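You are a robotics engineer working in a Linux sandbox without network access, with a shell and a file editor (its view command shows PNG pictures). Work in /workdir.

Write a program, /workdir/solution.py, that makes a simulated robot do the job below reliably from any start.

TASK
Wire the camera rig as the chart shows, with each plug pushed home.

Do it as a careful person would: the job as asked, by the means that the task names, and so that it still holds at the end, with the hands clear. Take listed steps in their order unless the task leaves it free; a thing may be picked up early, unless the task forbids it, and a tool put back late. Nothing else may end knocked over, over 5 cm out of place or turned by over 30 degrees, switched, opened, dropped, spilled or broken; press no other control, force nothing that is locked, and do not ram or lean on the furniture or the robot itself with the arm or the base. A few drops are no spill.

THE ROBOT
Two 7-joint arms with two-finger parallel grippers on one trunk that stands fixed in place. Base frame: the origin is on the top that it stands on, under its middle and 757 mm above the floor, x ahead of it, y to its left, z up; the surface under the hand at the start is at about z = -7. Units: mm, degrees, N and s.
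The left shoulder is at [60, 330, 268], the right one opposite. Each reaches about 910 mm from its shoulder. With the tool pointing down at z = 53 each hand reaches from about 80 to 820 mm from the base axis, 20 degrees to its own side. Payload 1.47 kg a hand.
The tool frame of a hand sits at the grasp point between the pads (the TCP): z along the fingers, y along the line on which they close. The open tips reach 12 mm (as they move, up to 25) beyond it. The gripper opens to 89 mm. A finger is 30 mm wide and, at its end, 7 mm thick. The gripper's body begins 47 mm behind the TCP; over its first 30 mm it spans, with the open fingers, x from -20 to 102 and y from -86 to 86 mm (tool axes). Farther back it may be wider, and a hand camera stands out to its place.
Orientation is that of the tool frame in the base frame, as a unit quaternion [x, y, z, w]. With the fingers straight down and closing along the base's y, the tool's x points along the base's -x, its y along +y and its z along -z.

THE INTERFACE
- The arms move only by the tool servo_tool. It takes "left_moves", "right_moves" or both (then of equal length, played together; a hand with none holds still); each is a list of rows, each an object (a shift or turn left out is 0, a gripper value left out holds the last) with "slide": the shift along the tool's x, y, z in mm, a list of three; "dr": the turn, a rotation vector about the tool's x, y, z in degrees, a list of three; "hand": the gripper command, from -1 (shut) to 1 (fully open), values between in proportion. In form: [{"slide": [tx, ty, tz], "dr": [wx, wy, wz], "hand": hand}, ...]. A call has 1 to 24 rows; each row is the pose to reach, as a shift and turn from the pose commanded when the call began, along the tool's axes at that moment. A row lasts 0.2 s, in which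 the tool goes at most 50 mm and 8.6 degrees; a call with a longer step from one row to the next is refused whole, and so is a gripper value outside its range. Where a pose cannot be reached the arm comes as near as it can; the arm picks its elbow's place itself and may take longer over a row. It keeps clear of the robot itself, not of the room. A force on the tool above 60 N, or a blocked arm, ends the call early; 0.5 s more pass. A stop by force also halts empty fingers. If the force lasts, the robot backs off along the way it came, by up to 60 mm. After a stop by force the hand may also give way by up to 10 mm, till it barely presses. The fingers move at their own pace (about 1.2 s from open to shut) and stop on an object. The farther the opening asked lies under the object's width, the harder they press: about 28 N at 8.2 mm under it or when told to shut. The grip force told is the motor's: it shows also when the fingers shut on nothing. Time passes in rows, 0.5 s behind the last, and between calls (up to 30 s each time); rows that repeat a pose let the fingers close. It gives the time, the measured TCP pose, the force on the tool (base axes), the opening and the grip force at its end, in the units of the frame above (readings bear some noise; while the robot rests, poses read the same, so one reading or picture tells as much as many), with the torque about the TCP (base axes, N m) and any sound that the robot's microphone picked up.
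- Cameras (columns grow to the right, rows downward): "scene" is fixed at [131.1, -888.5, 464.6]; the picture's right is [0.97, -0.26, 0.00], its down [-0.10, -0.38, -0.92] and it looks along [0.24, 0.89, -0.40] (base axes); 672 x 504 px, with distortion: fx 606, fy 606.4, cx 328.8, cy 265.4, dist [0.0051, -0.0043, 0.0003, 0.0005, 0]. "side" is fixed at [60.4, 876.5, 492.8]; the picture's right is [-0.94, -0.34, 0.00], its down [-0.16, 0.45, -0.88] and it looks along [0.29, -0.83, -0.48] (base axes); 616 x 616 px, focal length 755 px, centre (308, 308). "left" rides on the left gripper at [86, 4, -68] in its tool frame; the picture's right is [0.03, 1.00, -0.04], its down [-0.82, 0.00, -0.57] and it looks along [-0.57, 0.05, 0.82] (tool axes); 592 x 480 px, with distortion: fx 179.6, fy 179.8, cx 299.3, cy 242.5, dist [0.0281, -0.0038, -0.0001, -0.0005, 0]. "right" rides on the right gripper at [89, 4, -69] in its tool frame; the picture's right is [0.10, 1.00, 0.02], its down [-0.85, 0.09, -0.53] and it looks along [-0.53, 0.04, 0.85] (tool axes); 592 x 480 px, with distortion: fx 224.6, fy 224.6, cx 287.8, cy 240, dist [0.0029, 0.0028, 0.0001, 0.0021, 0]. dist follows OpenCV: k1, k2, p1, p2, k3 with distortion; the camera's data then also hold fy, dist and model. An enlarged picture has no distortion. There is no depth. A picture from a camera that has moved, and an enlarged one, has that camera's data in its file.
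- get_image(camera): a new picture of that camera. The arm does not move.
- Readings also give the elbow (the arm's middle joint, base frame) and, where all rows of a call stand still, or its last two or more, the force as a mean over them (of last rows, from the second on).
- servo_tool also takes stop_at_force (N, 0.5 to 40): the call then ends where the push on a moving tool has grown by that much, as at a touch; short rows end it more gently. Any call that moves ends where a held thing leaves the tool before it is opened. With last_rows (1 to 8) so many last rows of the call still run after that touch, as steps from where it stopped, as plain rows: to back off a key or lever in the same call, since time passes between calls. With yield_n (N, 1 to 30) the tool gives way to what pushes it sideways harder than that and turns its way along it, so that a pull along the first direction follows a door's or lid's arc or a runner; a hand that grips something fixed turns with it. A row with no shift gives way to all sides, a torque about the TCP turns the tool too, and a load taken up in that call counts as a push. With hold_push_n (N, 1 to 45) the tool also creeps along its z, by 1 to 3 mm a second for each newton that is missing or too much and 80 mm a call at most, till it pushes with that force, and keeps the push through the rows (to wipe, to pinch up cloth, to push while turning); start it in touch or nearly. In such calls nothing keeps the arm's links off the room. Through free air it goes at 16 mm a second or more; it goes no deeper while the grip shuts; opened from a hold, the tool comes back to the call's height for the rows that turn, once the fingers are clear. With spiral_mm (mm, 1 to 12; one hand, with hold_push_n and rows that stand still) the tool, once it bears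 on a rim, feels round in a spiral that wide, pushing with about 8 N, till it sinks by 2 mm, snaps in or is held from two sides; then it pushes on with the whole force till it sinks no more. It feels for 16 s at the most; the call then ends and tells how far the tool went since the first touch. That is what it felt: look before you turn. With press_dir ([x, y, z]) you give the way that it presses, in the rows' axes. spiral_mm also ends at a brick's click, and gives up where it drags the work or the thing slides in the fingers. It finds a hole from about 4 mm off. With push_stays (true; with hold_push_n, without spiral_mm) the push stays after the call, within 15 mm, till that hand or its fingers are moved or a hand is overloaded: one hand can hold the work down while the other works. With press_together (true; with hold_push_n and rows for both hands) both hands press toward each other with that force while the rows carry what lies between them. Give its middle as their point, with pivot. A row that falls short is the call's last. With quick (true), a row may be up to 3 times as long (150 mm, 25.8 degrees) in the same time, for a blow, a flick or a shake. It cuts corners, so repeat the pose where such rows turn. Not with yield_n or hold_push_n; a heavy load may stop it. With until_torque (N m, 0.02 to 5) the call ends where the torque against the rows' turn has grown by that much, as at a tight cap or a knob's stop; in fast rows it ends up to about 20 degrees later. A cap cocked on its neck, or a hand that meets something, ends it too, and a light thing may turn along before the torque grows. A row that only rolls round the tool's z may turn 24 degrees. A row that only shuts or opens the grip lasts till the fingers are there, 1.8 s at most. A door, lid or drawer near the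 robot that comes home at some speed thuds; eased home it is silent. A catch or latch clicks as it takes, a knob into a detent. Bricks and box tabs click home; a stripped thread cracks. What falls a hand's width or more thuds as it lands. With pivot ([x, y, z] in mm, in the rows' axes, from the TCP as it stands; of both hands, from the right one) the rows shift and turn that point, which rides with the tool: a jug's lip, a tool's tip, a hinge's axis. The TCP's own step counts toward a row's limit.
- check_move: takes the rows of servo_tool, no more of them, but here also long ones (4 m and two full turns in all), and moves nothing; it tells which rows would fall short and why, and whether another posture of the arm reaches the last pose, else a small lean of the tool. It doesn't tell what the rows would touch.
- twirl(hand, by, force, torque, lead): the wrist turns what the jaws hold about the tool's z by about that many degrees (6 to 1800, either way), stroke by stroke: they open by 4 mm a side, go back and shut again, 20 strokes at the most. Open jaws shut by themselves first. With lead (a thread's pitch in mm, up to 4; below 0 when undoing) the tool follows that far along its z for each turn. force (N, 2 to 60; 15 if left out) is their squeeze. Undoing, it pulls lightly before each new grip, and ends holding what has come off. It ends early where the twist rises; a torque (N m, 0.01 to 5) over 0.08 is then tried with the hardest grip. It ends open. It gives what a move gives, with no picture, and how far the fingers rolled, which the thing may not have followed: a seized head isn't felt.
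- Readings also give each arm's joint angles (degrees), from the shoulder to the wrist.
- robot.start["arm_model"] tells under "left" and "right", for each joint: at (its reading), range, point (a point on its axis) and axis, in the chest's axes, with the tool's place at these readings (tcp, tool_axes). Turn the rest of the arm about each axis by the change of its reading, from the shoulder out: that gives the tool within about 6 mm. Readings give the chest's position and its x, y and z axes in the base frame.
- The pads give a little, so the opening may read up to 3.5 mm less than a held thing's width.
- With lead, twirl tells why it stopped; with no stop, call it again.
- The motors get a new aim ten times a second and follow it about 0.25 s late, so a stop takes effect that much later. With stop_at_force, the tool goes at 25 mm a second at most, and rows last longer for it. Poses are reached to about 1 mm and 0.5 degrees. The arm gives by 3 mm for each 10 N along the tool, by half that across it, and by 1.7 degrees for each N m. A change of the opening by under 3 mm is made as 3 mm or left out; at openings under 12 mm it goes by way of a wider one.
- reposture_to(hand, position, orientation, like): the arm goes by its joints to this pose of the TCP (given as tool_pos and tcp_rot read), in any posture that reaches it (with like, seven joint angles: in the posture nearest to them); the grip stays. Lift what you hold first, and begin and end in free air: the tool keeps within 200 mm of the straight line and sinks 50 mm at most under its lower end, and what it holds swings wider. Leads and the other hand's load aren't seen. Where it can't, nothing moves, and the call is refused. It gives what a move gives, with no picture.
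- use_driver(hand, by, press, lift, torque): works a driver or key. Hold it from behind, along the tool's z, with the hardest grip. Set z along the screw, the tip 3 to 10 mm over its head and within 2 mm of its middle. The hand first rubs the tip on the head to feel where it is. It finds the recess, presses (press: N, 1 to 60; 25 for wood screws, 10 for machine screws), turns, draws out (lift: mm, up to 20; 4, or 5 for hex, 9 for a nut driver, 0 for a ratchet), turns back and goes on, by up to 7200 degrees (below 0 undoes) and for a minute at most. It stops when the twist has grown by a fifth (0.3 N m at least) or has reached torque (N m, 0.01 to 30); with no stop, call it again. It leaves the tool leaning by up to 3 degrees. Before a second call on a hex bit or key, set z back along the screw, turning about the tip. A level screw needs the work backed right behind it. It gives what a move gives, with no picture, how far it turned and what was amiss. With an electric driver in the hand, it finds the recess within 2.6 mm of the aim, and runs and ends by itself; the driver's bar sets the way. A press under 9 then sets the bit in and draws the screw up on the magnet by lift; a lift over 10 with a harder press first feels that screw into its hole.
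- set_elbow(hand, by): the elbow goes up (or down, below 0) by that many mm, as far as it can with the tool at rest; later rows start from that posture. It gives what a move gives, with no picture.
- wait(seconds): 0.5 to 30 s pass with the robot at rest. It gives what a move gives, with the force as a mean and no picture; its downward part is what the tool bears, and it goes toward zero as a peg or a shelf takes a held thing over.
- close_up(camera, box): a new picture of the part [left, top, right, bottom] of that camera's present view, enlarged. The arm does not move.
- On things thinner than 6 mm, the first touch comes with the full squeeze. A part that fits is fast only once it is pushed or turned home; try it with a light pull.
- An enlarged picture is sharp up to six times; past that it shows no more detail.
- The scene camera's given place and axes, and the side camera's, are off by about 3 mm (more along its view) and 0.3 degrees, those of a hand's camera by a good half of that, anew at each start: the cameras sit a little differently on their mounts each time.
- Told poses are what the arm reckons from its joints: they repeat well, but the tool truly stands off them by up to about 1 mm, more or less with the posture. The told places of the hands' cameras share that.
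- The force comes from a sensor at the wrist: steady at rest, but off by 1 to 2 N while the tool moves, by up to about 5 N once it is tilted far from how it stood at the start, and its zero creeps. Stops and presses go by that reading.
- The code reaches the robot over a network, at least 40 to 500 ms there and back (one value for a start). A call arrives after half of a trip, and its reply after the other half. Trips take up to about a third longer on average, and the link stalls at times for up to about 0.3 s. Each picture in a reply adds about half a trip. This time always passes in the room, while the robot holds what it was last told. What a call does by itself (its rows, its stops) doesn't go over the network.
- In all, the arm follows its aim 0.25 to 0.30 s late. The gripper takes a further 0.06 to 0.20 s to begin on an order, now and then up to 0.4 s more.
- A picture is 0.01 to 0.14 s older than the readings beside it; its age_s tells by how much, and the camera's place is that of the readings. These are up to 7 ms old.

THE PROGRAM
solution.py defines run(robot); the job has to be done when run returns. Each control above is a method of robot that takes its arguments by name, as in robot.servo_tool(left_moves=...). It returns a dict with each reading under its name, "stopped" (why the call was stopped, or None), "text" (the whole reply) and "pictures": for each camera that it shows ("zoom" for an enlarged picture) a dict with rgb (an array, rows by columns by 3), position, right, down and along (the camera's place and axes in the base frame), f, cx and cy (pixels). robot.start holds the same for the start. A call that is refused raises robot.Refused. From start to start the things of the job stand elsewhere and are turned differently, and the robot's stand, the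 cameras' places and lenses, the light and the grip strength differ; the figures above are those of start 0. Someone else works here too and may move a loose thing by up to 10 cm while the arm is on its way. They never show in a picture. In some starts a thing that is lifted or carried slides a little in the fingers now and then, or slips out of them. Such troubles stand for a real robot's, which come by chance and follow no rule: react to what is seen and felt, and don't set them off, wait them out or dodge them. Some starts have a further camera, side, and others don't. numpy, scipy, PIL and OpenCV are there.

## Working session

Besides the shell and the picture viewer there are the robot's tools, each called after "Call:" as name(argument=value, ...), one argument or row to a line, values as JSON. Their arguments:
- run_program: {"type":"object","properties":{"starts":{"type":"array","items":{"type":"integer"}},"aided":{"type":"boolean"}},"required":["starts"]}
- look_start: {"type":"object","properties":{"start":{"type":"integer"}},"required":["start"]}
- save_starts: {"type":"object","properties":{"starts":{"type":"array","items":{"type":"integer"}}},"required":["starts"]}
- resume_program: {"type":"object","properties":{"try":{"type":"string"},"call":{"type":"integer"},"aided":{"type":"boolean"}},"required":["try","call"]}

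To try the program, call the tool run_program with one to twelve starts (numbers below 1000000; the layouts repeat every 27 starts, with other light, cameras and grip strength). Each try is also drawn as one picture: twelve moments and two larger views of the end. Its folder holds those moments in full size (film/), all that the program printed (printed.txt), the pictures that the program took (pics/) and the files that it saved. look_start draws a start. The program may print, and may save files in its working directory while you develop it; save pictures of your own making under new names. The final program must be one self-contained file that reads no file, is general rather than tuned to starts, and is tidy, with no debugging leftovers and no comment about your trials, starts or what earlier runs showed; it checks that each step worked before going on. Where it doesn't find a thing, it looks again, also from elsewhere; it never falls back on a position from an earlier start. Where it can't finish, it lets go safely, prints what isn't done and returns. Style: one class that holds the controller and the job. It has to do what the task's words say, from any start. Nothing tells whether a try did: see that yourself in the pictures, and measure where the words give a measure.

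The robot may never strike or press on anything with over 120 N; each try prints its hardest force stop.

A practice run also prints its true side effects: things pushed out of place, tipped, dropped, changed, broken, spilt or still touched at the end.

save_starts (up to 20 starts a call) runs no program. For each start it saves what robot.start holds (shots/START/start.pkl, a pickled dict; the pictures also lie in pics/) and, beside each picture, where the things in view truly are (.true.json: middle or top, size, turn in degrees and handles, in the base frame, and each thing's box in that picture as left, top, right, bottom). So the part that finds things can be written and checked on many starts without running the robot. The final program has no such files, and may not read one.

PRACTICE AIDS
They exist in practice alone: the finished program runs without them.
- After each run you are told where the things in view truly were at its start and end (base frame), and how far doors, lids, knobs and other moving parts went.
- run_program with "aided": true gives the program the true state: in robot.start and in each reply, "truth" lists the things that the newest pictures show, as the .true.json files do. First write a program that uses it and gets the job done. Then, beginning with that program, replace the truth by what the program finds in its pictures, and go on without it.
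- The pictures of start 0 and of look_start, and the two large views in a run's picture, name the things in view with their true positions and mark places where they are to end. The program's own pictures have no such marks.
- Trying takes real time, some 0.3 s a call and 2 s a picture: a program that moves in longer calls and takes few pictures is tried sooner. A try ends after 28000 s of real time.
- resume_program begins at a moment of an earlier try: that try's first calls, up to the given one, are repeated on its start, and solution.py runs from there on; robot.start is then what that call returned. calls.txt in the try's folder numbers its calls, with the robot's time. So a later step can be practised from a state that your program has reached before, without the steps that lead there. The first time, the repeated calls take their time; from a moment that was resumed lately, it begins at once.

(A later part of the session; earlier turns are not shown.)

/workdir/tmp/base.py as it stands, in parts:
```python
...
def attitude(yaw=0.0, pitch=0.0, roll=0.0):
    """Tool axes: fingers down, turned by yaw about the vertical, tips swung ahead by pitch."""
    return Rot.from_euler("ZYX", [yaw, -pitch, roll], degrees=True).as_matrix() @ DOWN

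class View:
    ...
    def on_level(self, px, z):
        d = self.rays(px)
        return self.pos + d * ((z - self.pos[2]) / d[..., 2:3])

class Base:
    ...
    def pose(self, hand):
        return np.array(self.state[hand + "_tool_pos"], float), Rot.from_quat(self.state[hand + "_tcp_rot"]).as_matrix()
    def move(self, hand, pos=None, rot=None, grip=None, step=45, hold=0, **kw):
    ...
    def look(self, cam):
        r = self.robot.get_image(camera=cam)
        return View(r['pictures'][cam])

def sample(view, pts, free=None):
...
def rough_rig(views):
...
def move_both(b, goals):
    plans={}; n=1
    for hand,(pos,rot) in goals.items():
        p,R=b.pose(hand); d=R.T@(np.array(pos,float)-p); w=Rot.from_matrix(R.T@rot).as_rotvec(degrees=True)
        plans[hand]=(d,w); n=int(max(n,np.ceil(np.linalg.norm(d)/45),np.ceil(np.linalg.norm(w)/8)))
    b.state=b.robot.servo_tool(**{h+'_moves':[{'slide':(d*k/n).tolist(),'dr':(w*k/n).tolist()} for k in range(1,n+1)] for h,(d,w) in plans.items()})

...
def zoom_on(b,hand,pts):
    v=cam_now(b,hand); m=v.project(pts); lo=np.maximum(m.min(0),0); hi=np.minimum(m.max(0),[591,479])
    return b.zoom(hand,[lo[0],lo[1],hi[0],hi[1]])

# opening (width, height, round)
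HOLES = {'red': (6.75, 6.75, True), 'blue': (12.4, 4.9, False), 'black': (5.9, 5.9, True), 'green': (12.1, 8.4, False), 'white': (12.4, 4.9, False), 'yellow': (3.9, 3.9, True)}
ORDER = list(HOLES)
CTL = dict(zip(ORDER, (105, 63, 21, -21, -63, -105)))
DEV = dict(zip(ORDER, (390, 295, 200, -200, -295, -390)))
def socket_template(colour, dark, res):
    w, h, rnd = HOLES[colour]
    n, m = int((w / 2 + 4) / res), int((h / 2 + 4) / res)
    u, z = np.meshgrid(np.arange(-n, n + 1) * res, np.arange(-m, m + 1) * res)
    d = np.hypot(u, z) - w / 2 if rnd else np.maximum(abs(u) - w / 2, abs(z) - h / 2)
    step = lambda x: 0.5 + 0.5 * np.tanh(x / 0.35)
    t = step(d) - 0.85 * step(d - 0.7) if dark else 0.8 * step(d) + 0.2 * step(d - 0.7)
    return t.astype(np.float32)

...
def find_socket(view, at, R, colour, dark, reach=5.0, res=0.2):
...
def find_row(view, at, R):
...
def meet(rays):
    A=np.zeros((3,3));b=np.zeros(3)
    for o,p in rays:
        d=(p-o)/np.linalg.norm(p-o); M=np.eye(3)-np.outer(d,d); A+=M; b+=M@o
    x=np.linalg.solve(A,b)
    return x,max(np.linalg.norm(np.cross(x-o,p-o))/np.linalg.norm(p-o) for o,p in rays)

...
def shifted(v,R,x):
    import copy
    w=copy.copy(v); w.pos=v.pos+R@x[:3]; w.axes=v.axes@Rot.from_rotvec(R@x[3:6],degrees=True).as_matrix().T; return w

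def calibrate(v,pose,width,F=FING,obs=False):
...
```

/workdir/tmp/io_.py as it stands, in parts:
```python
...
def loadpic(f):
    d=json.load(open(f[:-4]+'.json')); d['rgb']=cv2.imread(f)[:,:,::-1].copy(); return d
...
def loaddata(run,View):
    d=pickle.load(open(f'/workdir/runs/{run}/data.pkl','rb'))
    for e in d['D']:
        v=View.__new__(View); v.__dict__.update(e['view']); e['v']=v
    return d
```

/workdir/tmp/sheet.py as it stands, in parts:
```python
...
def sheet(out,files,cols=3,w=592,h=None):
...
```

```bash
cd /workdir && sed -i 's/^FING=.*/FING=np.array([15.0,51.5,9.66,10.65,-15.47])/' tmp/base.py && python3 - <<'E'
import re
s=open('/workdir/tmp/base.py').read()
s=s.replace("HOLES = {'red': (6.75, 6.75, True), 'blue': (12.4, 4.9, False), 'black': (5.9, 5.9, True), 'green': (12.1, 8.4, False), 'white': (12.4, 4.9, False), 'yellow': (3.9, 3.9, True)}","HOLES = {'red': (6.35, 6.35, True), 'blue': (12, 4.5, False), 'black': (5.5, 5.5, True), 'green': (11.7, 8, False), 'white': (12, 4.5, False), 'yellow': (3.5, 3.5, True)}")
s=s.replace("    step = lambda x: 0.5 + 0.5 * np.tanh(x / 0.35)","    d=d-0.38\n    step = lambda x: 0.5 + 0.5 * np.tanh(x / 0.35)")
s+='''
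def fit_row(V,o,yaw):
    cen=np.array([o[0],o[1],29.]); sc=1; U=np.array([CTL[c] for c in ORDER])
    for it in range(3):
        R=Rot.from_euler('z',yaw,degrees=True).as_matrix()*sc
        F=[find_row(v,cen,R) if it==0 else {c:find_socket(v,cen+R@[0,CTL[c],0],R,c,True,3) for c in ORDER} for v in V]
        X=np.array([meet([(v.pos,f[c][0]) for v,f in zip(V,F)])[0] for c in ORDER])
        cen=X.mean(0); e=U@(X-cen)/(U@U); sc=np.linalg.norm(e); yaw=np.degrees(np.arctan2(-e[0],e[1]))
    return cen,yaw,sc,np.degrees(e[2]),min(f[c][1] for f in F for c in ORDER)
'''
open('/workdir/tmp/base.py','w').write(s)
E
cat > tmp/t7.py <<'E'
import sys,time; sys.path.insert(0,'/workdir/tmp')
from base import *; from io_ import *; from sheet import sheet
np.set_printoptions(precision=2,suppress=True,linewidth=200)
for run in sorted(glob.glob('/workdir/runs/004*')):
    d=loaddata(os.path.basename(run),View); D=d['D']
    o,yaw=D[2]['rig']
    zt=[t['foot_top_z'][0] for t in d['truth'] if t['name']=='red plug'][0]
    for h in('left','right'):
        e=[e for e in D if e['hand']==h and e['tag']=='fing'][0]; x,_=calibrate(e['v'],e['pose'],e['width'])
        V=[shifted(e['v'],e['pose'][1],x) for e in D if e['hand']==h and e['tag']=='ctl']
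        cen,y2,sc,roll,q=fit_row(V,o,yaw); R2=Rot.from_euler('z',y2,degrees=True).as_matrix()
        out=[]
        V2=[shifted(e['v'],e['pose'][1],x) for e in D if e['hand']==h and e['tag']=='dev']
        for c in (ORDER[:3] if h=='left' else ORDER[3:]):
            f=[find_socket(v,cen+R2@[0,DEV[c],0],R2*sc,c,False,8) for v in V2]
            X,err=meet([(v.pos,q[0]) for v,q in zip(V2,f)])
            out.append(f'{(X-cen)@R2} {min(q[1] for q in f):.2f}')
        print(run[-1],h[0],cen,f'h {(cen[2]-zt):.1f} yaw {y2:.2f} sc {sc:.4f} roll {roll:.2f} q {q:.2f}',*out)
E
python3 tmp/t7.py
```

```text
0 l [432.4   41.    25.48] h 32.5 yaw 4.81 sc 0.9985 roll 0.09 q 0.93 [  1.14 390.15   0.55] 0.99 [  1.13 295.25   0.34] 0.97 [  1.08 200.19   0.15] 0.99
0 r [433.65  40.73  25.86] h 32.9 yaw 4.45 sc 0.9974 roll 0.03 q 0.92 [   1.6  -201.33   -0.15] 0.99 [   1.58 -296.9     0.14] 0.97 [   1.59 -392.35    0.3 ] 0.75
1 l [478.83 -11.25  33.3 ] h 33.3 yaw -8.48 sc 1.0263 roll -0.06 q 0.95 [ -0.68 390.27   0.19] 0.99 [ -0.94 295.08   0.38] 0.97 [ -1.24 200.36   0.59] 0.99
1 r [479.88 -10.61  33.3 ] h 33.3 yaw -8.38 sc 1.0235 roll -0.13 q 0.93 [   0.92 -199.86   -0.24] 0.99 [   1.27 -294.97   -0.21] 0.95 [   1.45 -390.09   -0.18] 0.83
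2 l [481.99   4.83  25.7 ] h 32.7 yaw -12.21 sc 0.9691 roll 0.12 q 0.88 [  1.44 390.44   0.17] 0.99 [  1.56 295.31  -0.17] 0.97 [  1.53 200.03  -0.46] 0.99
2 r [482.29   5.62  25.13] h 32.1 yaw -12.19 sc 0.9700 roll 0.41 q 0.90 [  -1.06 -199.84    0.49] 0.99 [  -1.4  -294.86    0.07] 0.98 [  -1.8  -389.87   -0.42] 0.90
3 l [450.11  -0.49  32.11] h 33.1 yaw -14.23 sc 0.9942 roll 0.29 q 0.86 [  0.12 389.49   1.15] 0.95 [  0.46 294.83   0.4 ] 0.97 [  0.5  199.87  -0.21] 0.99
3 r [450.49  -0.53  32.13] h 33.1 yaw -14.44 sc 0.9931 roll -0.05 q 0.87 [   1.01 -199.74   -0.43] 0.99 [   0.83 -295.06   -0.12] 0.97 [   0.53 -389.94    0.15] 0.87
4 l [447.06 -80.92  30.42] h 33.4 yaw -14.10 sc 1.0341 roll 0.22 q 0.90 [  2.11 390.94   0.45] 0.93 [  2.35 295.8   -0.14] 0.95 [  2.27 200.12  -0.52] 0.99
4 r [446.47 -80.57  30.51] h 33.5 yaw -14.37 sc 1.0295 roll -0.00 q 0.89 [  -0.69 -199.55    0.37] 0.99 [  -0.59 -294.29    0.38] 0.95 [  -0.71 -388.91    0.41] 0.73
6 l [497.81 -67.55  26.57] h 33.6 yaw 14.34 sc 1.0388 roll -0.07 q 0.90 [  0.24 390.2    0.07] 1.00 [  0.19 295.     0.19] 0.96 [  0.07 199.95   0.32] 0.99
6 r [498.72 -66.21  26.53] h 33.5 yaw 14.62 sc 1.0386 roll 0.01 q 0.93 [  -0.86 -199.97    0.1 ] 0.99 [  -1.14 -295.12    0.31] 0.96 [  -1.47 -390.12    0.43] 0.86
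```

```bash
cd /workdir && cat > tmp/t8.py <<'E'
import sys,time; sys.path.insert(0,'/workdir/tmp')
from base import *; from io_ import *; from sheet import sheet
d=loaddata('004_start0',View); D=d['D']
X={h:calibrate(e['v'],e['pose'],e['width'])[0] for h in('left','right') for e in D if e['hand']==h and e['tag']=='fing'}
items=[]
seen=set()
for e in D:
    if e['tag']=='plug' and e['truth']['name'] not in seen and 'blue' not in e['truth']['name']:
        t=e['truth']; seen.add(t['name']); items.append((shifted(e['v'],e['pose'][1],X[e['hand']]),t['centre'][:2],t['yaw']+90,t['name']))
v=View(loadpic('/workdir/runs/003_start0/pics/021_zoom.png')); v=shifted(v,attitude(4.5),X['right'])
a,b=v.on_level([[1409-1184,380],[1514-1184,72]],-0.7); items.append((v,((a+b)/2)[:2],np.degrees(np.arctan2(*(a-b)[1::-1])),'yellow'))
ims=[]
for v,c,yaw,n in items:
    R=Rot.from_euler('z',yaw,degrees=True).as_matrix()
    for z in ([5.4,1.5] if 'white' in n else [5.4,3.2] if 'green' in n else [-0.7]):
        a,b=np.meshgrid(np.arange(-45,45,0.1),np.arange(13,-13,-0.1))
        im=sample(v,np.r_[c,z]+np.stack([a,b,0*a],-1)@R.T)[0].astype(np.uint8)[:,:,::-1].copy()
        for k in range(0,900,50): cv2.line(im,(k,0),(k,260 if k%100==50 else 15),(0,255,255)); 
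        for k in range(30,260,50): cv2.line(im,(0,k),(40,k),(0,255,255)); 
        ims.append(im)
sheet('/workdir/tmp/a.png',ims,2,900,260)
E
python3 tmp/t8.py
```

```text
(no output)
```

View /workdir/tmp/a.png

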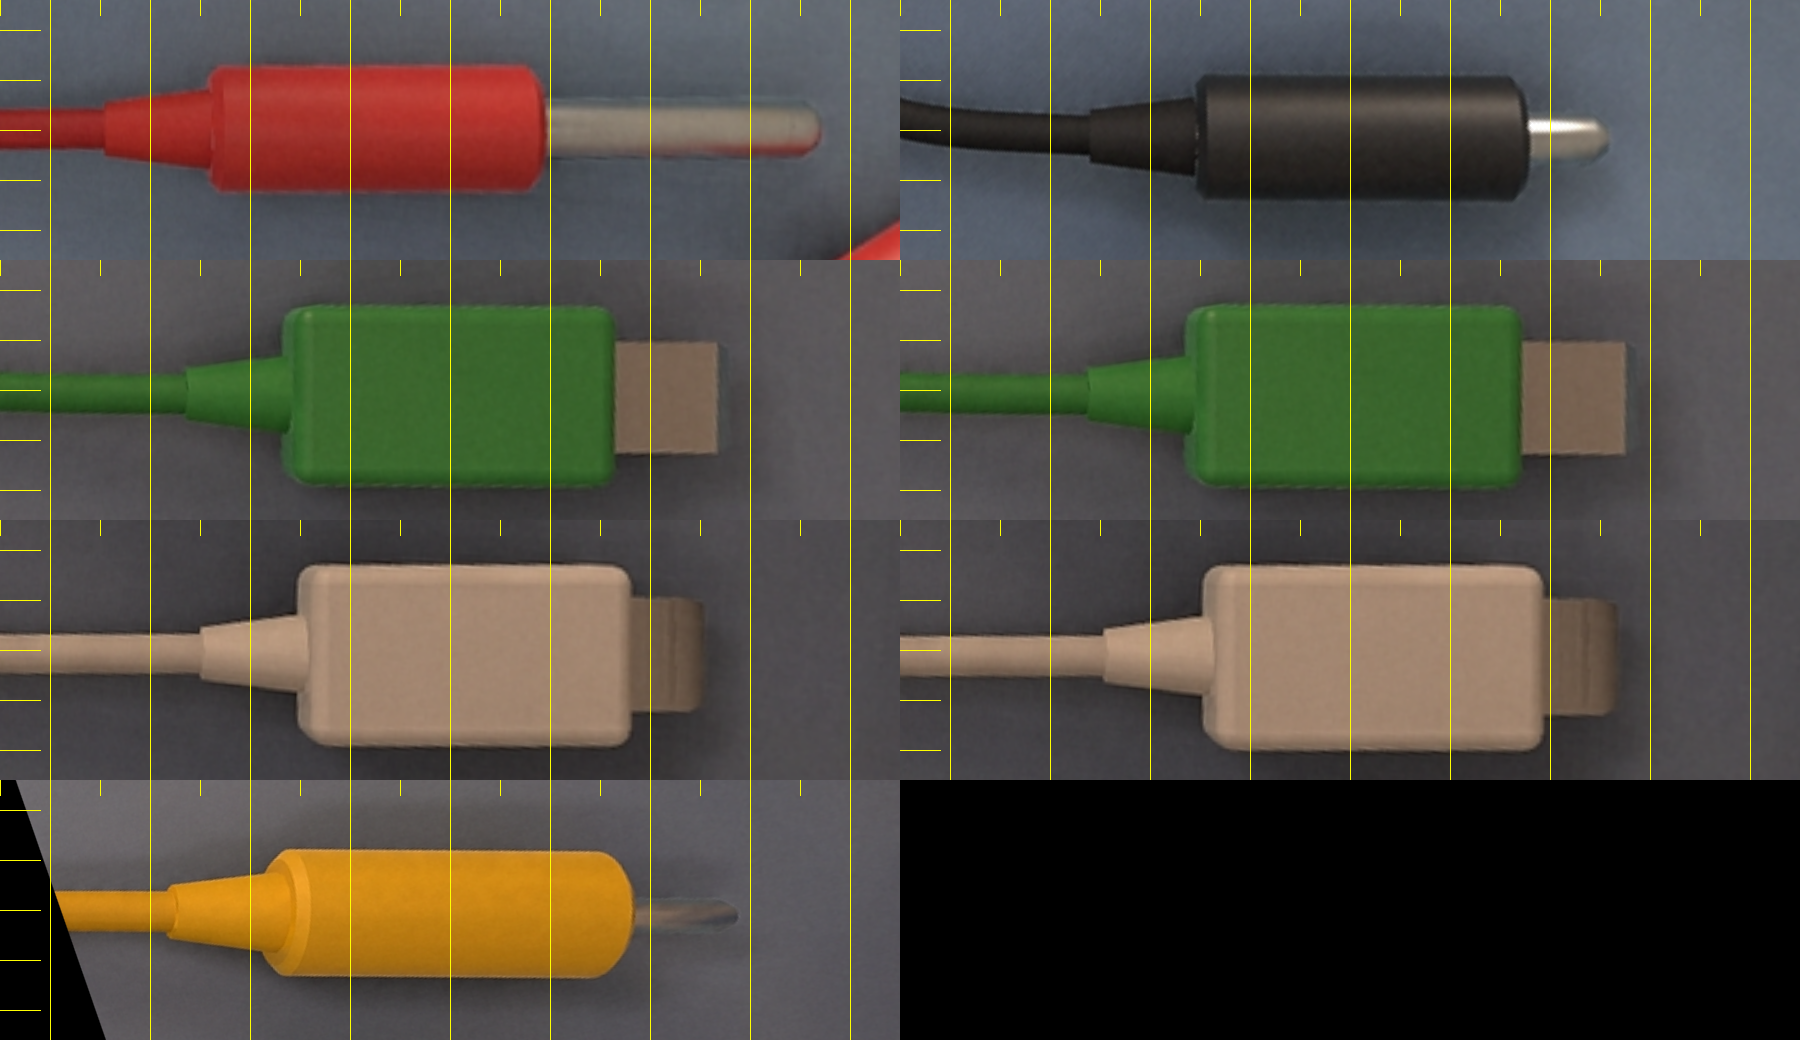

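```bash
cd /workdir && cat >> tmp/base.py <<'E'

PIN={'red':29.2,'blue':9,'black':9.5,'green':13,'white':9,'yellow':13.5}
def Rz(a): return Rot.from_euler('z',a,degrees=True).as_matrix()
def setup(b,keep):
    move_both(b,{'left':([440,180,350],attitude(0,10)),'right':([440,-180,350],attitude(0,10))})
    views=[(b.look(h),b.pose(h)) for h in('left','right')]
    s,o,yaw=rough_rig(views); o[2]=0
    R=Rz(yaw); W=lambda p: o+np.array(p,float)@R.T
    move_both(b,{'left':(W([-160,240,200]),attitude(yaw,-20)),'right':(W([-160,-240,200]),attitude(yaw,-20))})
    X={};RIG={}
    for h in('left','right'):
        p,Rt=b.pose(h)
        v=keep('fing',h,zoom_on(b,h,p+np.array([[x,y,z] for x in(-17,17) for y in(-56,56) for z in(-20,16)])@Rt.T))
        X[h],_=calibrate(v,(p,Rt),b.state[h+'_gripper_width'])
    for h,sg in (('left',1),('right',-1)):
        oth='left' if h=='right' else 'right'
        move_both(b,{h:(W([-70,-sg*45,95]),attitude(yaw,20)),oth:(W([-130,-sg*400,250]),attitude(yaw,0))})
        V=[shifted(zoom_on(b,h,W([[0,u,z] for u in(-130,130) for z in(10,60)])),b.pose(h)[1],X[h])]
        b.move(h,W([-70,sg*65,95]),attitude(yaw,20))
        V+=[shifted(zoom_on(b,h,W([[0,u,z] for u in(-130,130) for z in(10,60)])),b.pose(h)[1],X[h])]
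        RIG[h]=fit_row(V,o,yaw)
    return X,RIG
E
(cat tmp/base.py; cat <<'E'

def run(robot):
    b=Base(robot); D=[]; LOG=open('log.txt','w')
    def log(*a): print(*a,file=LOG,flush=True)
    def keep(tag,hand,v,**kw):
        D.append(dict(tag=tag,hand=hand,pose=b.pose(hand),width=b.state[hand+'_gripper_width'],view=dict(v.__dict__),**kw)); return v
    np.set_printoptions(precision=2,suppress=True)
    X,RIG=setup(b,keep); log(X,RIG)
    def extra(): return [l for l in b.state['text'].split('\n') if not l.startswith(('left','right','chest','time'))]
    for h,sg,cols in(('right',-1,('white','green')),('left',1,('black','red'))):
        cen,yaw,sc,_,_=RIG[h]; R=Rz(yaw); W=lambda p: cen+np.array(p,float)@R.T; zt=cen[2]-33
        oth='left' if h=='right' else 'right'
        move_both(b,{h:(W([-70,sg*200,60]),attitude(yaw,0)),oth:(W([-130,-sg*400,250]),attitude(yaw,0))})
        b.move(h,W([-60,sg*200,0]),attitude(yaw),grip=18,hold=4)
        b.move(h,W([-60,sg*200,-14]),attitude(yaw),step=1,stop_at_force=4)
        log('touch',b.pose(h)[0][2]-zt,b.state[h+'_ft_force'],b.state[h+'_gripper_width'],extra())
        b.move(h,W([-70,sg*200,60]),attitude(yaw))
        def snap(tag,**kw):
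            p,Rt=b.pose(h)
            keep(tag,h,shifted(zoom_on(b,h,p+np.array([[x,y,19] for x in(-62,32) for y in(-15,15)])@Rt.T),Rt,X[h]),**kw)
        for c in cols:
          for k in (0,1):
            r=robot.get_image(camera='scene')
            T=[t for t in r['truth'] if t['name']==c+' plug' and t['centre'][2]<zt+20]
            t=min(T,key=lambda t:sg*t['centre'][1]); a=t['yaw']+90
            back=PIN[c]+21
            g=np.array(t['centre'])+Rz(a)[:,0]*((42.3+PIN[c])/2-back); g[2]=zt+26.5
            wd=(12.6 if HOLES[c][2] else 18)
            b.move(h,g+[0,0,45],attitude(a),grip=wd+9)
            b.move(h,g+[0,0,8],attitude(a))
            b.move(h,g,attitude(a),step=3,stop_at_force=8)
            log(c,'down',b.pose(h)[0]-g,b.state[h+'_ft_force'],b.state[h+'_gripper_width'],extra())
            b.move(h,grip=0,hold=2)
            log('grip',b.state[h+'_ft_force'],b.state[h+'_gripper_width'],b.state[h+'_gripper_force'],extra())
            snap('grip',c=c)
            b.move(h,g+[0,0,40])
            S=W([0,CTL[c]*sc if k==0 else DEV[c],0]); off=np.array([0,0,0.]) if k==0 else np.array([0,1.5,1.0])
            tgt=S+R@([-back,0,26.5-6.25]+off)
            b.move(h,tgt+R@[-25,0,10],attitude(yaw))
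            b.move(h,tgt+R@[-4,0,0],attitude(yaw)); b.move(h,tgt+R@[-4,0,0],attitude(yaw))
            snap('front',c=c,S=S,yaw=yaw)
            def rep(tag): log(tag,(b.pose(h)[0]-tgt)@R,np.array(b.state[h+'_ft_force'])@R,np.array(b.state[h+'_moment'])@R,b.state[h+'_gripper_width'],*extra())
            rep('front')
            if k==0:
                for i in range(24):
                    b.state=robot.servo_tool(**{h+'_moves':[{'slide':[-(1.5 if c!='red' else 2.5),0,0]}]}); rep(' ')
                    if np.linalg.norm(b.state[h+'_ft_force'])>35 or ((b.pose(h)[0]-tgt)@R)[0]>PIN[c]+4: break
            else:
                b.move(h,tgt+R@[4,0,0],step=1,stop_at_force=4); rep('touch')
                snap('touch',c=c,S=S,yaw=yaw)
                b.state=robot.servo_tool(**{h+'_moves':[{}]*3},hold_push_n=25,spiral_mm=4,press_dir=[-1,0,0]); rep('spiral')
            snap('home',c=c,S=S,yaw=yaw)
            b.move(h,grip=wd+8,hold=1); rep('open')
            b.move(h,b.pose(h)[0]+[0,0,60],attitude(yaw))
            keep('after',h,shifted(zoom_on(b,h,S+np.array([[x,y,0] for x in(-55,10) for y in(-25,25)])@R.T),b.pose(h)[1],X[h]),c=c,S=S,yaw=yaw)
            r=robot.get_image(camera='scene')
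            log('truth',[((np.array(t['centre'])-S)@R+[(42.3+PIN[c])/2-PIN[c],0,0],t['yaw']+90-yaw,t.get('tilt')) for t in r['truth'] if t['name']==c+' plug'])
            pickle.dump(dict(D=D,X=X,RIG=RIG),open('data.pkl','wb'))
E
) > solution.py
```

```text
(no output)
```

Call:
run_program(
  starts=[0],
  aided=true,
)

```text
start 0: the program ran to its end; ended at 263 s after 237 calls; force stops 0; side effects: none; picture: runs/005_start0/film.png
truly, at the start (base frame, mm): red lead middle [125.0, 148.0, -4.0]; red plug middle [198.0, 219.0, -1.0], turned -83.0 degrees; red plug middle [258.0, 219.0, -1.0], turned -51.0 degrees; blue lead middle [234.0, 322.0, -4.0]; blue plug middle [257.0, 426.0, -1.0], turned -43.0 degrees; blue plug middle [336.0, 420.0, -1.0], turned -27.0 degrees; black lead middle [189.0, -8.0, -4.0]; black plug middle [287.0, 84.0, -1.0], turned -42.0 degrees; black plug middle [287.0, 33.0, -1.0], turned -40.0 degrees; green lead middle [191.0, -141.0, -3.0]; green plug middle [278.0, -211.0, -1.0], turned -89.0 degrees; green plug middle [341.0, -85.0, -1.0], turned -79.0 degrees; white lead middle [240.0, -98.0, -4.0]; white plug middle [368.0, -113.0, -1.0], turned -77.0 degrees; white plug middle [348.0, -27.0, -1.0], turned -77.0 degrees; yellow lead middle [266.0, -339.0, -4.0]
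truly, at the end (base frame, mm): red lead middle [125.0, 148.0, -4.0]; red plug middle [198.0, 219.0, -1.0], turned -83.0 degrees; red plug middle [258.0, 219.0, -1.0], turned -51.0 degrees; blue lead middle [234.0, 322.0, -4.0]; blue plug middle [257.0, 426.0, -1.0], turned -43.0 degrees; blue plug middle [336.0, 420.0, -1.0], turned -27.0 degrees; black lead middle [292.0, 144.0, 9.0]; black plug middle [399.0, 239.0, 26.0], turned -85.0 degrees; black plug middle [413.0, 61.0, 26.0], turned -86.0 degrees; green lead middle [309.0, -79.0, 9.0]; green plug middle [432.0, -159.0, 26.0], turned -86.0 degrees; green plug middle [418.0, 19.0, 26.0], turned -85.0 degrees; white lead middle [321.0, -147.0, 9.0]; white plug middle [438.0, -254.0, 27.0], turned -86.0 degrees; white plug middle [420.0, -23.0, 26.0], turned -85.0 degrees; yellow lead middle [266.0, -339.0, -4.0]
```

```bash
cd /workdir; cat runs/005*/log.txt | cut -c1-420
```

```text
{'left': array([-1.74,  0.35, -1.91, -0.12, -0.18, -0.02]), 'right': array([-2.12,  0.15,  0.33,  0.12, -0.01,  0.02])} {'left': (array([432.62,  41.36,  25.98]), np.float64(4.859321501383067), np.float64(0.9979852873730488), np.float64(0.2772517232318356), 0.9246805310249329), 'right': (array([433.96,  42.11,  26.85]), np.float64(4.621444070142928), np.float64(0.9982528347759432), np.float64(0.07120636146964249), 0.
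touch 24.74926165135536 [0.7, -0.3, 0.4] 18.0 ["stopped in row 12 (right hand): the force on the tool changed by as much as was asked; the commanded pose now lies on the row's line, as far along as the tool got"]
white down [-0.36 -0.72 -0.05] [0.4, -0.2, -0.2] 27.2 []
grip [0.3, -0.5, -0.1] 18.0 28.7 []
front [-4.07 -0.28  0.7 ] [ 0.49 -0.14 -0.3 ] [0.02 0.08 0.01] 18.0
  [-2.59  0.6   0.1 ] [-1.12 -0.21  0.  ] [0.03 0.06 0.02] 18.0
  [-2.1   0.46 -0.  ] [-2.01 -0.04  0.3 ] [0.08 0.09 0.03] 18.0
  [-1.58  0.62  0.1 ] [-4.2  -1.07  1.6 ] [0.11 0.1  0.01] 18.0
  [-1.    0.37 -0.2 ] [-6.57 -0.57  2.4 ] [0.07 0.09 0.01] 18.0
  [-0.6   0.34 -0.1 ] [-9.17 -1.77  4.3 ] [ 0.05  0.15 -0.02] 18.0
  [-0.21  0.21  0.2 ] [-11.09  -1.91   5.3 ] [ 0.08  0.16 -0.02] 18.0
  [ 0.88  0.12 -0.  ] [-12.56  -2.7    6.  ] [ 0.04  0.14 -0.04] 18.0
  [ 1.29  0.19 -0.  ] [-13.79  -3.1    6.9 ] [ 0.03  0.19 -0.07] 18.0
  [1.89 0.14 0.1 ] [-16.43  -3.39   7.3 ] [ 0.05  0.18 -0.07] 18.0
  [ 5.88 -0.08 -0.  ] [-12.17  -1.62   4.4 ] [ 0.01  0.13 -0.05] 18.0 heard: snap
  [ 5.89  0.02 -0.  ] [-15.25  -3.68   6.6 ] [ 0.06  0.12 -0.11] 18.0
  [ 5.89  0.02 -0.  ] [-17.13  -3.43   7.4 ] [ 0.02  0.07 -0.14] 18.0
  [ 5.99  0.01 -0.  ] [-21.66  -4.87   9.6 ] [ 0.02  0.05 -0.18] 18.0
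  [ 6.    0.11 -0.  ] [-23.54  -4.52  10.5 ] [-0.02  0.01 -0.19] 18.0
  [ 6.1  0.1 -0. ] [-27.26  -5.82  12.8 ] [ 0.01  0.08 -0.17] 18.0
  [ 6.2   0.09 -0.1 ] [-28.55  -5.62  13.2 ] [-0.02  0.15 -0.18] 18.0
  [ 6.31  0.18 -0.2 ] [-30.23  -5.38  13.8 ] [-0.05  0.16 -0.2 ] 18.0
  [ 6.63  0.46 -0.4 ] [-33.62  -6.31  13.6 ] [-0.04  0.23 -0.21] 18.0
open [ 6.52  0.37 -0.3 ] [-0.02 -0.2  -0.1 ] [ 0.05 -0.    0.01] 26.0
truth [(array([-61.68, -87.4 , -27.85]), np.float64(10.378555929857072), 90), (array([-2.52, -0.88, -0.85]), np.float64(0.37855592985707176), 90)]
white down [1.1  0.43 2.45] [0.3, -0.3, 4.4] 26.0 []
grip [0.9, 0.7, 4.8] 18.0 27.7 []
front [-3.78 -0.75 -0.7 ] [ 0.29 -0.12  0.3 ] [0.04 0.04 0.  ] 18.0
touch [-1.38 -0.84 -0.4 ] [-0.63 -0.35 -0.2 ] [0.09 0.   0.  ] 18.0 stopped in row 6 (right hand): the force on the tool changed by as much as was asked; the commanded pose now lies on the row's line, as far along as the tool got
spiral [ 8.39 -2.83  3.4 ] [-1.04 -0.42 -0.2 ] [ 0.02 -0.09  0.  ] 18.0 the right tool went since the first touch: [9.8, -1.3, 5.1] heard: snap stopped in row 3 (right hand): it sank and bears again, or is held from two sides; the commanded pose is now the measured one
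open [ 8.39 -2.83  3.3 ] [-0.22 -0.28 -0.1 ] [ 0.05 -0.03  0.01] 26.0
truth [(array([-3.19, -0.47,  0.15]), np.float64(-0.6214440701429282), 86), (array([ -2.52, 231.23,  -0.85]), np.float64(0.37855592985707176), 90)]
green down [ 0.5  -0.03 -0.75] [0.4, 0.2, 0.0] 26.0 []
grip [0.1, 0.1, -0.1] 18.0 27.9 []
front [-3.82 -0.57 -0.2 ] [ 0.27 -0.32 -0.4 ] [0.05 0.05 0.02] 18.0
  [-2.69 -0.16 -0.  ] [ 0.27 -0.42 -0.2 ] [0.06 0.05 0.02] 18.0
  [-1.61 -0.45 -0.4 ] [-0.23 -0.38 -0.6 ] [ 0.06 -0.03  0.01] 18.0
  [0.04 0.02 0.3 ] [-1.2 -0.  -0.2] [0.06 0.03 0.02] 18.0
  [ 1.01 -0.36  0.4 ] [-3.    0.14  0.5 ] [0.07 0.03 0.03] 18.0
  [ 1.52 -0.3   0.7 ] [-4.07 -0.67  1.1 ] [ 0.05  0.04 -0.01] 18.0
  [ 3.03 -0.22  0.4 ] [-3.62 -0.11  0.4 ] [ 0.06 -0.03  0.03] 18.0
  [ 3.93 -0.19  0.6 ] [-4.62 -1.33  1.9 ] [ 0.06  0.03 -0.03] 18.0
  [ 4.85 -0.07  0.6 ] [-7.09 -0.83  2.7 ] [ 0.02  0.01 -0.01] 18.0
  [ 4.95 -0.08  0.6 ] [-8.02 -1.16  3.2 ] [ 0.05  0.04 -0.02] 18.0
  [ 5.74 -0.14  0.6 ] [-11.98  -3.04   6.3 ] [ 0.02  0.01 -0.07] 18.0
  [ 5.84 -0.15  0.6 ] [-13.36  -2.73   5.4 ] [ 0.07  0.04 -0.07] 18.0
  [ 6.76 -0.02  0.7 ] [-15.67  -3.95   7.9 ] [ 0.01  0.03 -0.1 ] 18.0
  [ 8.64 -0.27  0.5 ] [-13.05  -2.56   5.4 ] [ 0.04  0.09 -0.09] 18.0
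  [ 9.66 -0.06  0.4 ] [-16.27  -3.9    6.5 ] [ 0.09  0.02 -0.1 ] 18.0 heard: snap
  [10.17  0.    0.3 ] [-17.31  -4.42   7.2 ] [ 0.1   0.   -0.11] 18.0
  [10.44 -0.32  0.5 ] [-19.41  -4.25   8.2 ] [ 0.08 -0.07 -0.15] 18.0
  [10.55 -0.23  0.5 ] [-21.01  -4.22   8.9 ] [ 0.03 -0.01 -0.16] 18.0
  [10.66 -0.14  0.4 ] [-25.02  -5.4   11.2 ] [-0.04  0.03 -0.16] 18.0
  [10.66 -0.14  0.4 ] [-26.5   -5.18  11.9 ] [-0.09  0.06 -0.19] 18.0
  [10.87 -0.05  0.3 ] [-28.96  -6.99  13.5 ] [-0.09  0.12 -0.18] 18.0
  [10.97 -0.06 -0.2 ] [-31.53  -6.58  13.7 ] [-0.14  0.19 -0.21] 18.0
open [11.07 -0.07 -0.4 ] [ 0.08 -0.31 -0.1 ] [0.05 0.02 0.  ] 26.0
truth [(array([-153.55, -223.39,  -27.85]), np.float64(-51.62144407014293), 90), (array([-3.12, -0.79, -0.85]), np.float64(0.37855592985707176), 89)]
green down [0.53 0.86 1.75] [-0.3, -0.5, 4.5] 26.0 []
grip [1.7, 0.9, 3.9] 18.5 27.9 []
front [-4.07  0.11  0.8 ] [-0.25 -0.58 -0.5 ] [ 0.1  -0.04  0.  ] 18.0
touch [-2.77  0.11  0.3 ] [-0.43 -0.37 -0.9 ] [0.06 0.02 0.01] 18.0 stopped in row 5 (right hand): the force on the tool changed by as much as was asked; the commanded pose now lies on the row's line, as far along as the tool got
spiral [10.98 -2.31  1.5 ] [-1.65 -0.57 -0.5 ] [ 0.07 -0.09 -0.01] 18.0 the right tool went since the first touch: [13.5, -1.0, 2.1] heard: snap stopped in row 3 (right hand): it sank and bears again, or is held from two sides; the commanded pose is now the measured one
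open [10.98 -2.31  1.4 ] [-0.24 -0.48 -0.5 ] [ 0.08 -0.03 -0.01] 26.0
truth [(array([-3.51, -0.3 , -0.85]), np.float64(-0.6214440701429282), 89), (array([ -3.12, 178.25,  -0.85]), np.float64(0.37855592985707176), 89)]
touch 25.61672510820396 [0.3, -0.4, 0.9] 17.5 ["stopped in row 10 (left hand): the force on the tool changed by as much as was asked; the commanded pose now lies on the row's line, as far along as the tool got"]
black down [0.36 0.32 0.32] [0.1, -0.5, 0.3] 21.5 []
grip [0.3, -0.7, 0.2] 12.5 28.4 []
front [-4.57  0.02  0.47] [-0.33 -0.37  0.  ] [ 0.05 -0.05  0.  ] 12.5
  [-2.34  0.34  0.07] [-0.35 -0.57  0.2 ] [ 0.08 -0.05  0.  ] 12.5
  [-1.58 -0.23  0.17] [ 0.07 -0.41  0.1 ] [0.05 0.02 0.  ] 12.5
  [ 0.24 -0.08 -0.43] [-1.95 -0.54  0.  ] [ 0.03 -0.01  0.  ] 12.5
  [ 1.02 -0.35 -0.43] [-3.7   0.21  0.6 ] [0.07 0.04 0.02] 12.5
  [ 1.42 -0.28 -0.63] [-4.65 -0.41  0.7 ] [0.05 0.09 0.  ] 12.5
  [ 1.72 -0.31 -0.73] [-6.06 -0.49 -0.1 ] [0.06 0.09 0.  ] 12.5
  [ 1.82 -0.32 -0.73] [-9.13  1.18  3.5 ] [0.09 0.08 0.04] 12.5
  [ 2.03 -0.24 -0.63] [-13.18   1.92   5.5 ] [0.05 0.14 0.06] 12.5
  [ 2.03 -0.24 -0.53] [-15.36   2.31   7.  ] [0.1  0.13 0.07] 12.5
  [ 2.13 -0.24 -0.53] [-17.71   1.81   7.7 ] [0.08 0.15 0.07] 12.5
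  [ 2.23 -0.25 -0.43] [-21.66   3.75  10.1 ] [0.11 0.17 0.1 ] 12.5
  [ 2.23 -0.25 -0.33] [-23.93   3.04  11.1 ] [0.14 0.22 0.11] 12.5
  [ 2.32 -0.36 -0.33] [-27.57   5.05  12.9 ] [0.12 0.25 0.14] 12.5
  [ 2.42 -0.37 -0.23] [-29.83   4.44  13.6 ] [0.13 0.28 0.14] 12.5
  [ 9.67 -0.08 -0.53] [-17.61   3.     8.  ] [0.07 0.27 0.08] 12.5 heard: snap
  [ 9.66 -0.18 -0.53] [-21.56   3.74  10.2 ] [0.15 0.25 0.13] 12.5
  [ 9.77 -0.09 -0.53] [-23.6    3.31  10.8 ] [0.1  0.29 0.13] 12.5
  [ 9.76 -0.19 -0.43] [-27.21   4.52  12.9 ] [0.14 0.33 0.19] 12.5
  [ 9.86 -0.2  -0.43] [-29.87   3.94  13.4 ] [0.12 0.31 0.21] 12.5
  [ 9.96 -0.21 -0.43] [-31.55   4.29  14.4 ] [0.21 0.37 0.22] 12.5
  [10.15 -0.32 -0.53] [-35.62   4.83  15.8 ] [0.19 0.51 0.24] 12.5
open [10.16 -0.22 -0.53] [ 0.16 -0.52 -0.1 ] [ 0.08  0.02 -0.01] 21.2
truth [(array([-96.62,  73.59, -26.98]), np.float64(41.140678498616936), 90), (array([-1.49,  0.27,  0.02]), np.float64(-0.8593215013830671), 90)]
black down [ 0.5  -1.19  0.92] [0.1, -0.3, 0.3] 21.2 []
grip [-0.3, -0.5, 0.2] 12.5 28.4 []
front [-4.34  0.51  0.47] [ 0.07 -0.31 -0.2 ] [0.03 0.01 0.01] 12.5
touch [ 1.38 -0.68 -0.43] [-0.44 -0.46 -0.4 ] [0.03 0.03 0.  ] 12.5 stopped in row 9 (left hand): the force on the tool changed by as much as was asked; the commanded pose now lies on the row's line, as far along as the tool got
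spiral [ 9.79 -0.99 -0.03] [-0.85 -0.53 -0.8 ] [ 0.03 -0.02 -0.02] 12.5 the left tool went since the first touch: [7.5, 0.5, 0.5] heard: snap stopped in row 3 (left hand): it sank and bears again, or is held from two sides; the commanded pose is now the measured one
open [ 9.79 -0.99 -0.03] [-0.03 -0.4   0.1 ] [ 0.04  0.01 -0.01] 21.2
truth [(array([-0.36, -0.23,  0.02]), np.float64(0.14067849861693293), 88), (array([  -1.49, -178.77,    0.02]), np.float64(-0.8593215013830671), 90)]
red down [ 0.84 -0.74 30.12] [0.3, -0.2, 0.3] 21.2 []
grip [0.2, -0.2, 0.4] 0.0 22.0 []
front [-4.21  0.33  0.67] [-0.1   0.01  0.1 ] [-0.01 -0.01 -0.01] 0.0
  [-1.69  0.52  0.47] [-0.02 -0.2   0.  ] [ 0.03 -0.01  0.  ] 0.0
  [1.22 0.47 0.37] [ 0.36 -0.43  0.1 ] [ 0.04  0.04 -0.01] 0.0
  [3.73 0.56 0.37] [ 0.27 -0.42  0.2 ] [0.05 0.04 0.  ] 0.0
  [5.87 0.88 0.27] [-0.01 -0.1   0.4 ] [ 0.01 -0.    0.  ] 0.0
  [8.01 0.1  0.27] [-0.01 -0.1  -0.3 ] [ 0.    0.   -0.01] 0.0
  [10.54  0.28  0.37] [ 0.38 -0.23  0.  ] [0.03 0.06 0.  ] 0.0
  [13.75  0.31  0.37] [-0.24 -0.48  0.1 ] [ 0.07 -0.03  0.  ] 0.0
  [16.26  0.3   0.17] [-0.03 -0.4   0.2 ] [ 0.05 -0.    0.  ] 0.0
  [18.42 -0.28  0.37] [ 0.   0.  -0.1] [0. 0. 0.] 0.0
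  [20.56  0.13  0.27] [0.01 0.1  0.2 ] [-0.03  0.01  0.  ] 0.0
  [23.86  0.05  0.07] [-0.2   0.02  0.4 ] [-0.01 -0.03  0.  ] 0.0
  [26.09  0.27 -0.03] [ 0.4  -0.03 -0.2 ] [0.01 0.06 0.  ] 0.0
  [28.44  0.77  0.37] [-0.22 -0.18  0.3 ] [ 0.04 -0.03 -0.01] 0.0
  [30.58 -0.01  0.17] [-0.02 -0.2   0.4 ] [ 0.03  0.01 -0.01] 0.0
  [33.77 -0.29  0.37] [-0.22 -0.18  0.2 ] [ 0.03 -0.03 -0.01] 0.0
open [33.87 -0.29  0.27] [-0.32 -0.27  0.2 ] [ 0.05 -0.05 -0.01] 20.8
truth [(array([-212.18,   92.08,  -26.98]), np.float64(2.140678498616933), 90), (array([-152.4 ,   87.  ,  -26.98]), np.float64(34.140678498616936), 90)]
red down [ 1.54 -0.04 31.22] [-0.3, 0.3, 0.3] 20.8 []
grip [0.0, 0.0, 0.0] 0.0 22.5 []
front [-4.76 -0.    0.17] [ 0.09 -0.11  0.4 ] [0.01 0.02 0.  ] 0.0
touch [ 4.99  0.07 -0.03] [ 0.39 -0.13  0.1 ] [0.01 0.07 0.  ] 0.0
spiral [36.59  1.2   0.57] [-7.87 -0.44  0.2 ] [-0.02 -0.09  0.  ] 0.0 the left tool went since the first touch: [0.1, 0.9, 0.9]
open [36.49  1.21  0.77] [-1.06  0.49  0.7 ] [-0.01 -0.03  0.  ] 20.8
truth [(array([-212.18, -193.13,  -26.98]), np.float64(2.140678498616933), 90), (array([-152.4 , -198.21,  -26.98]), np.float64(34.140678498616936), 90)]
```

```bash
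cd /workdir && python3 - <<'E'
import sys; sys.path.insert(0,'/workdir/tmp')
from base import *; from io_ import *; from sheet import sheet
D=loaddata('005_start0',View)['D']
D=[e for e in D if e.get('c') in('white','green','black') and e['tag']!='touch']
sheet('/workdir/tmp/a.png',[e['v'].rgb[:,110:480,::-1] for e in D],8,246,322)
E
```

```text
(no output)
```

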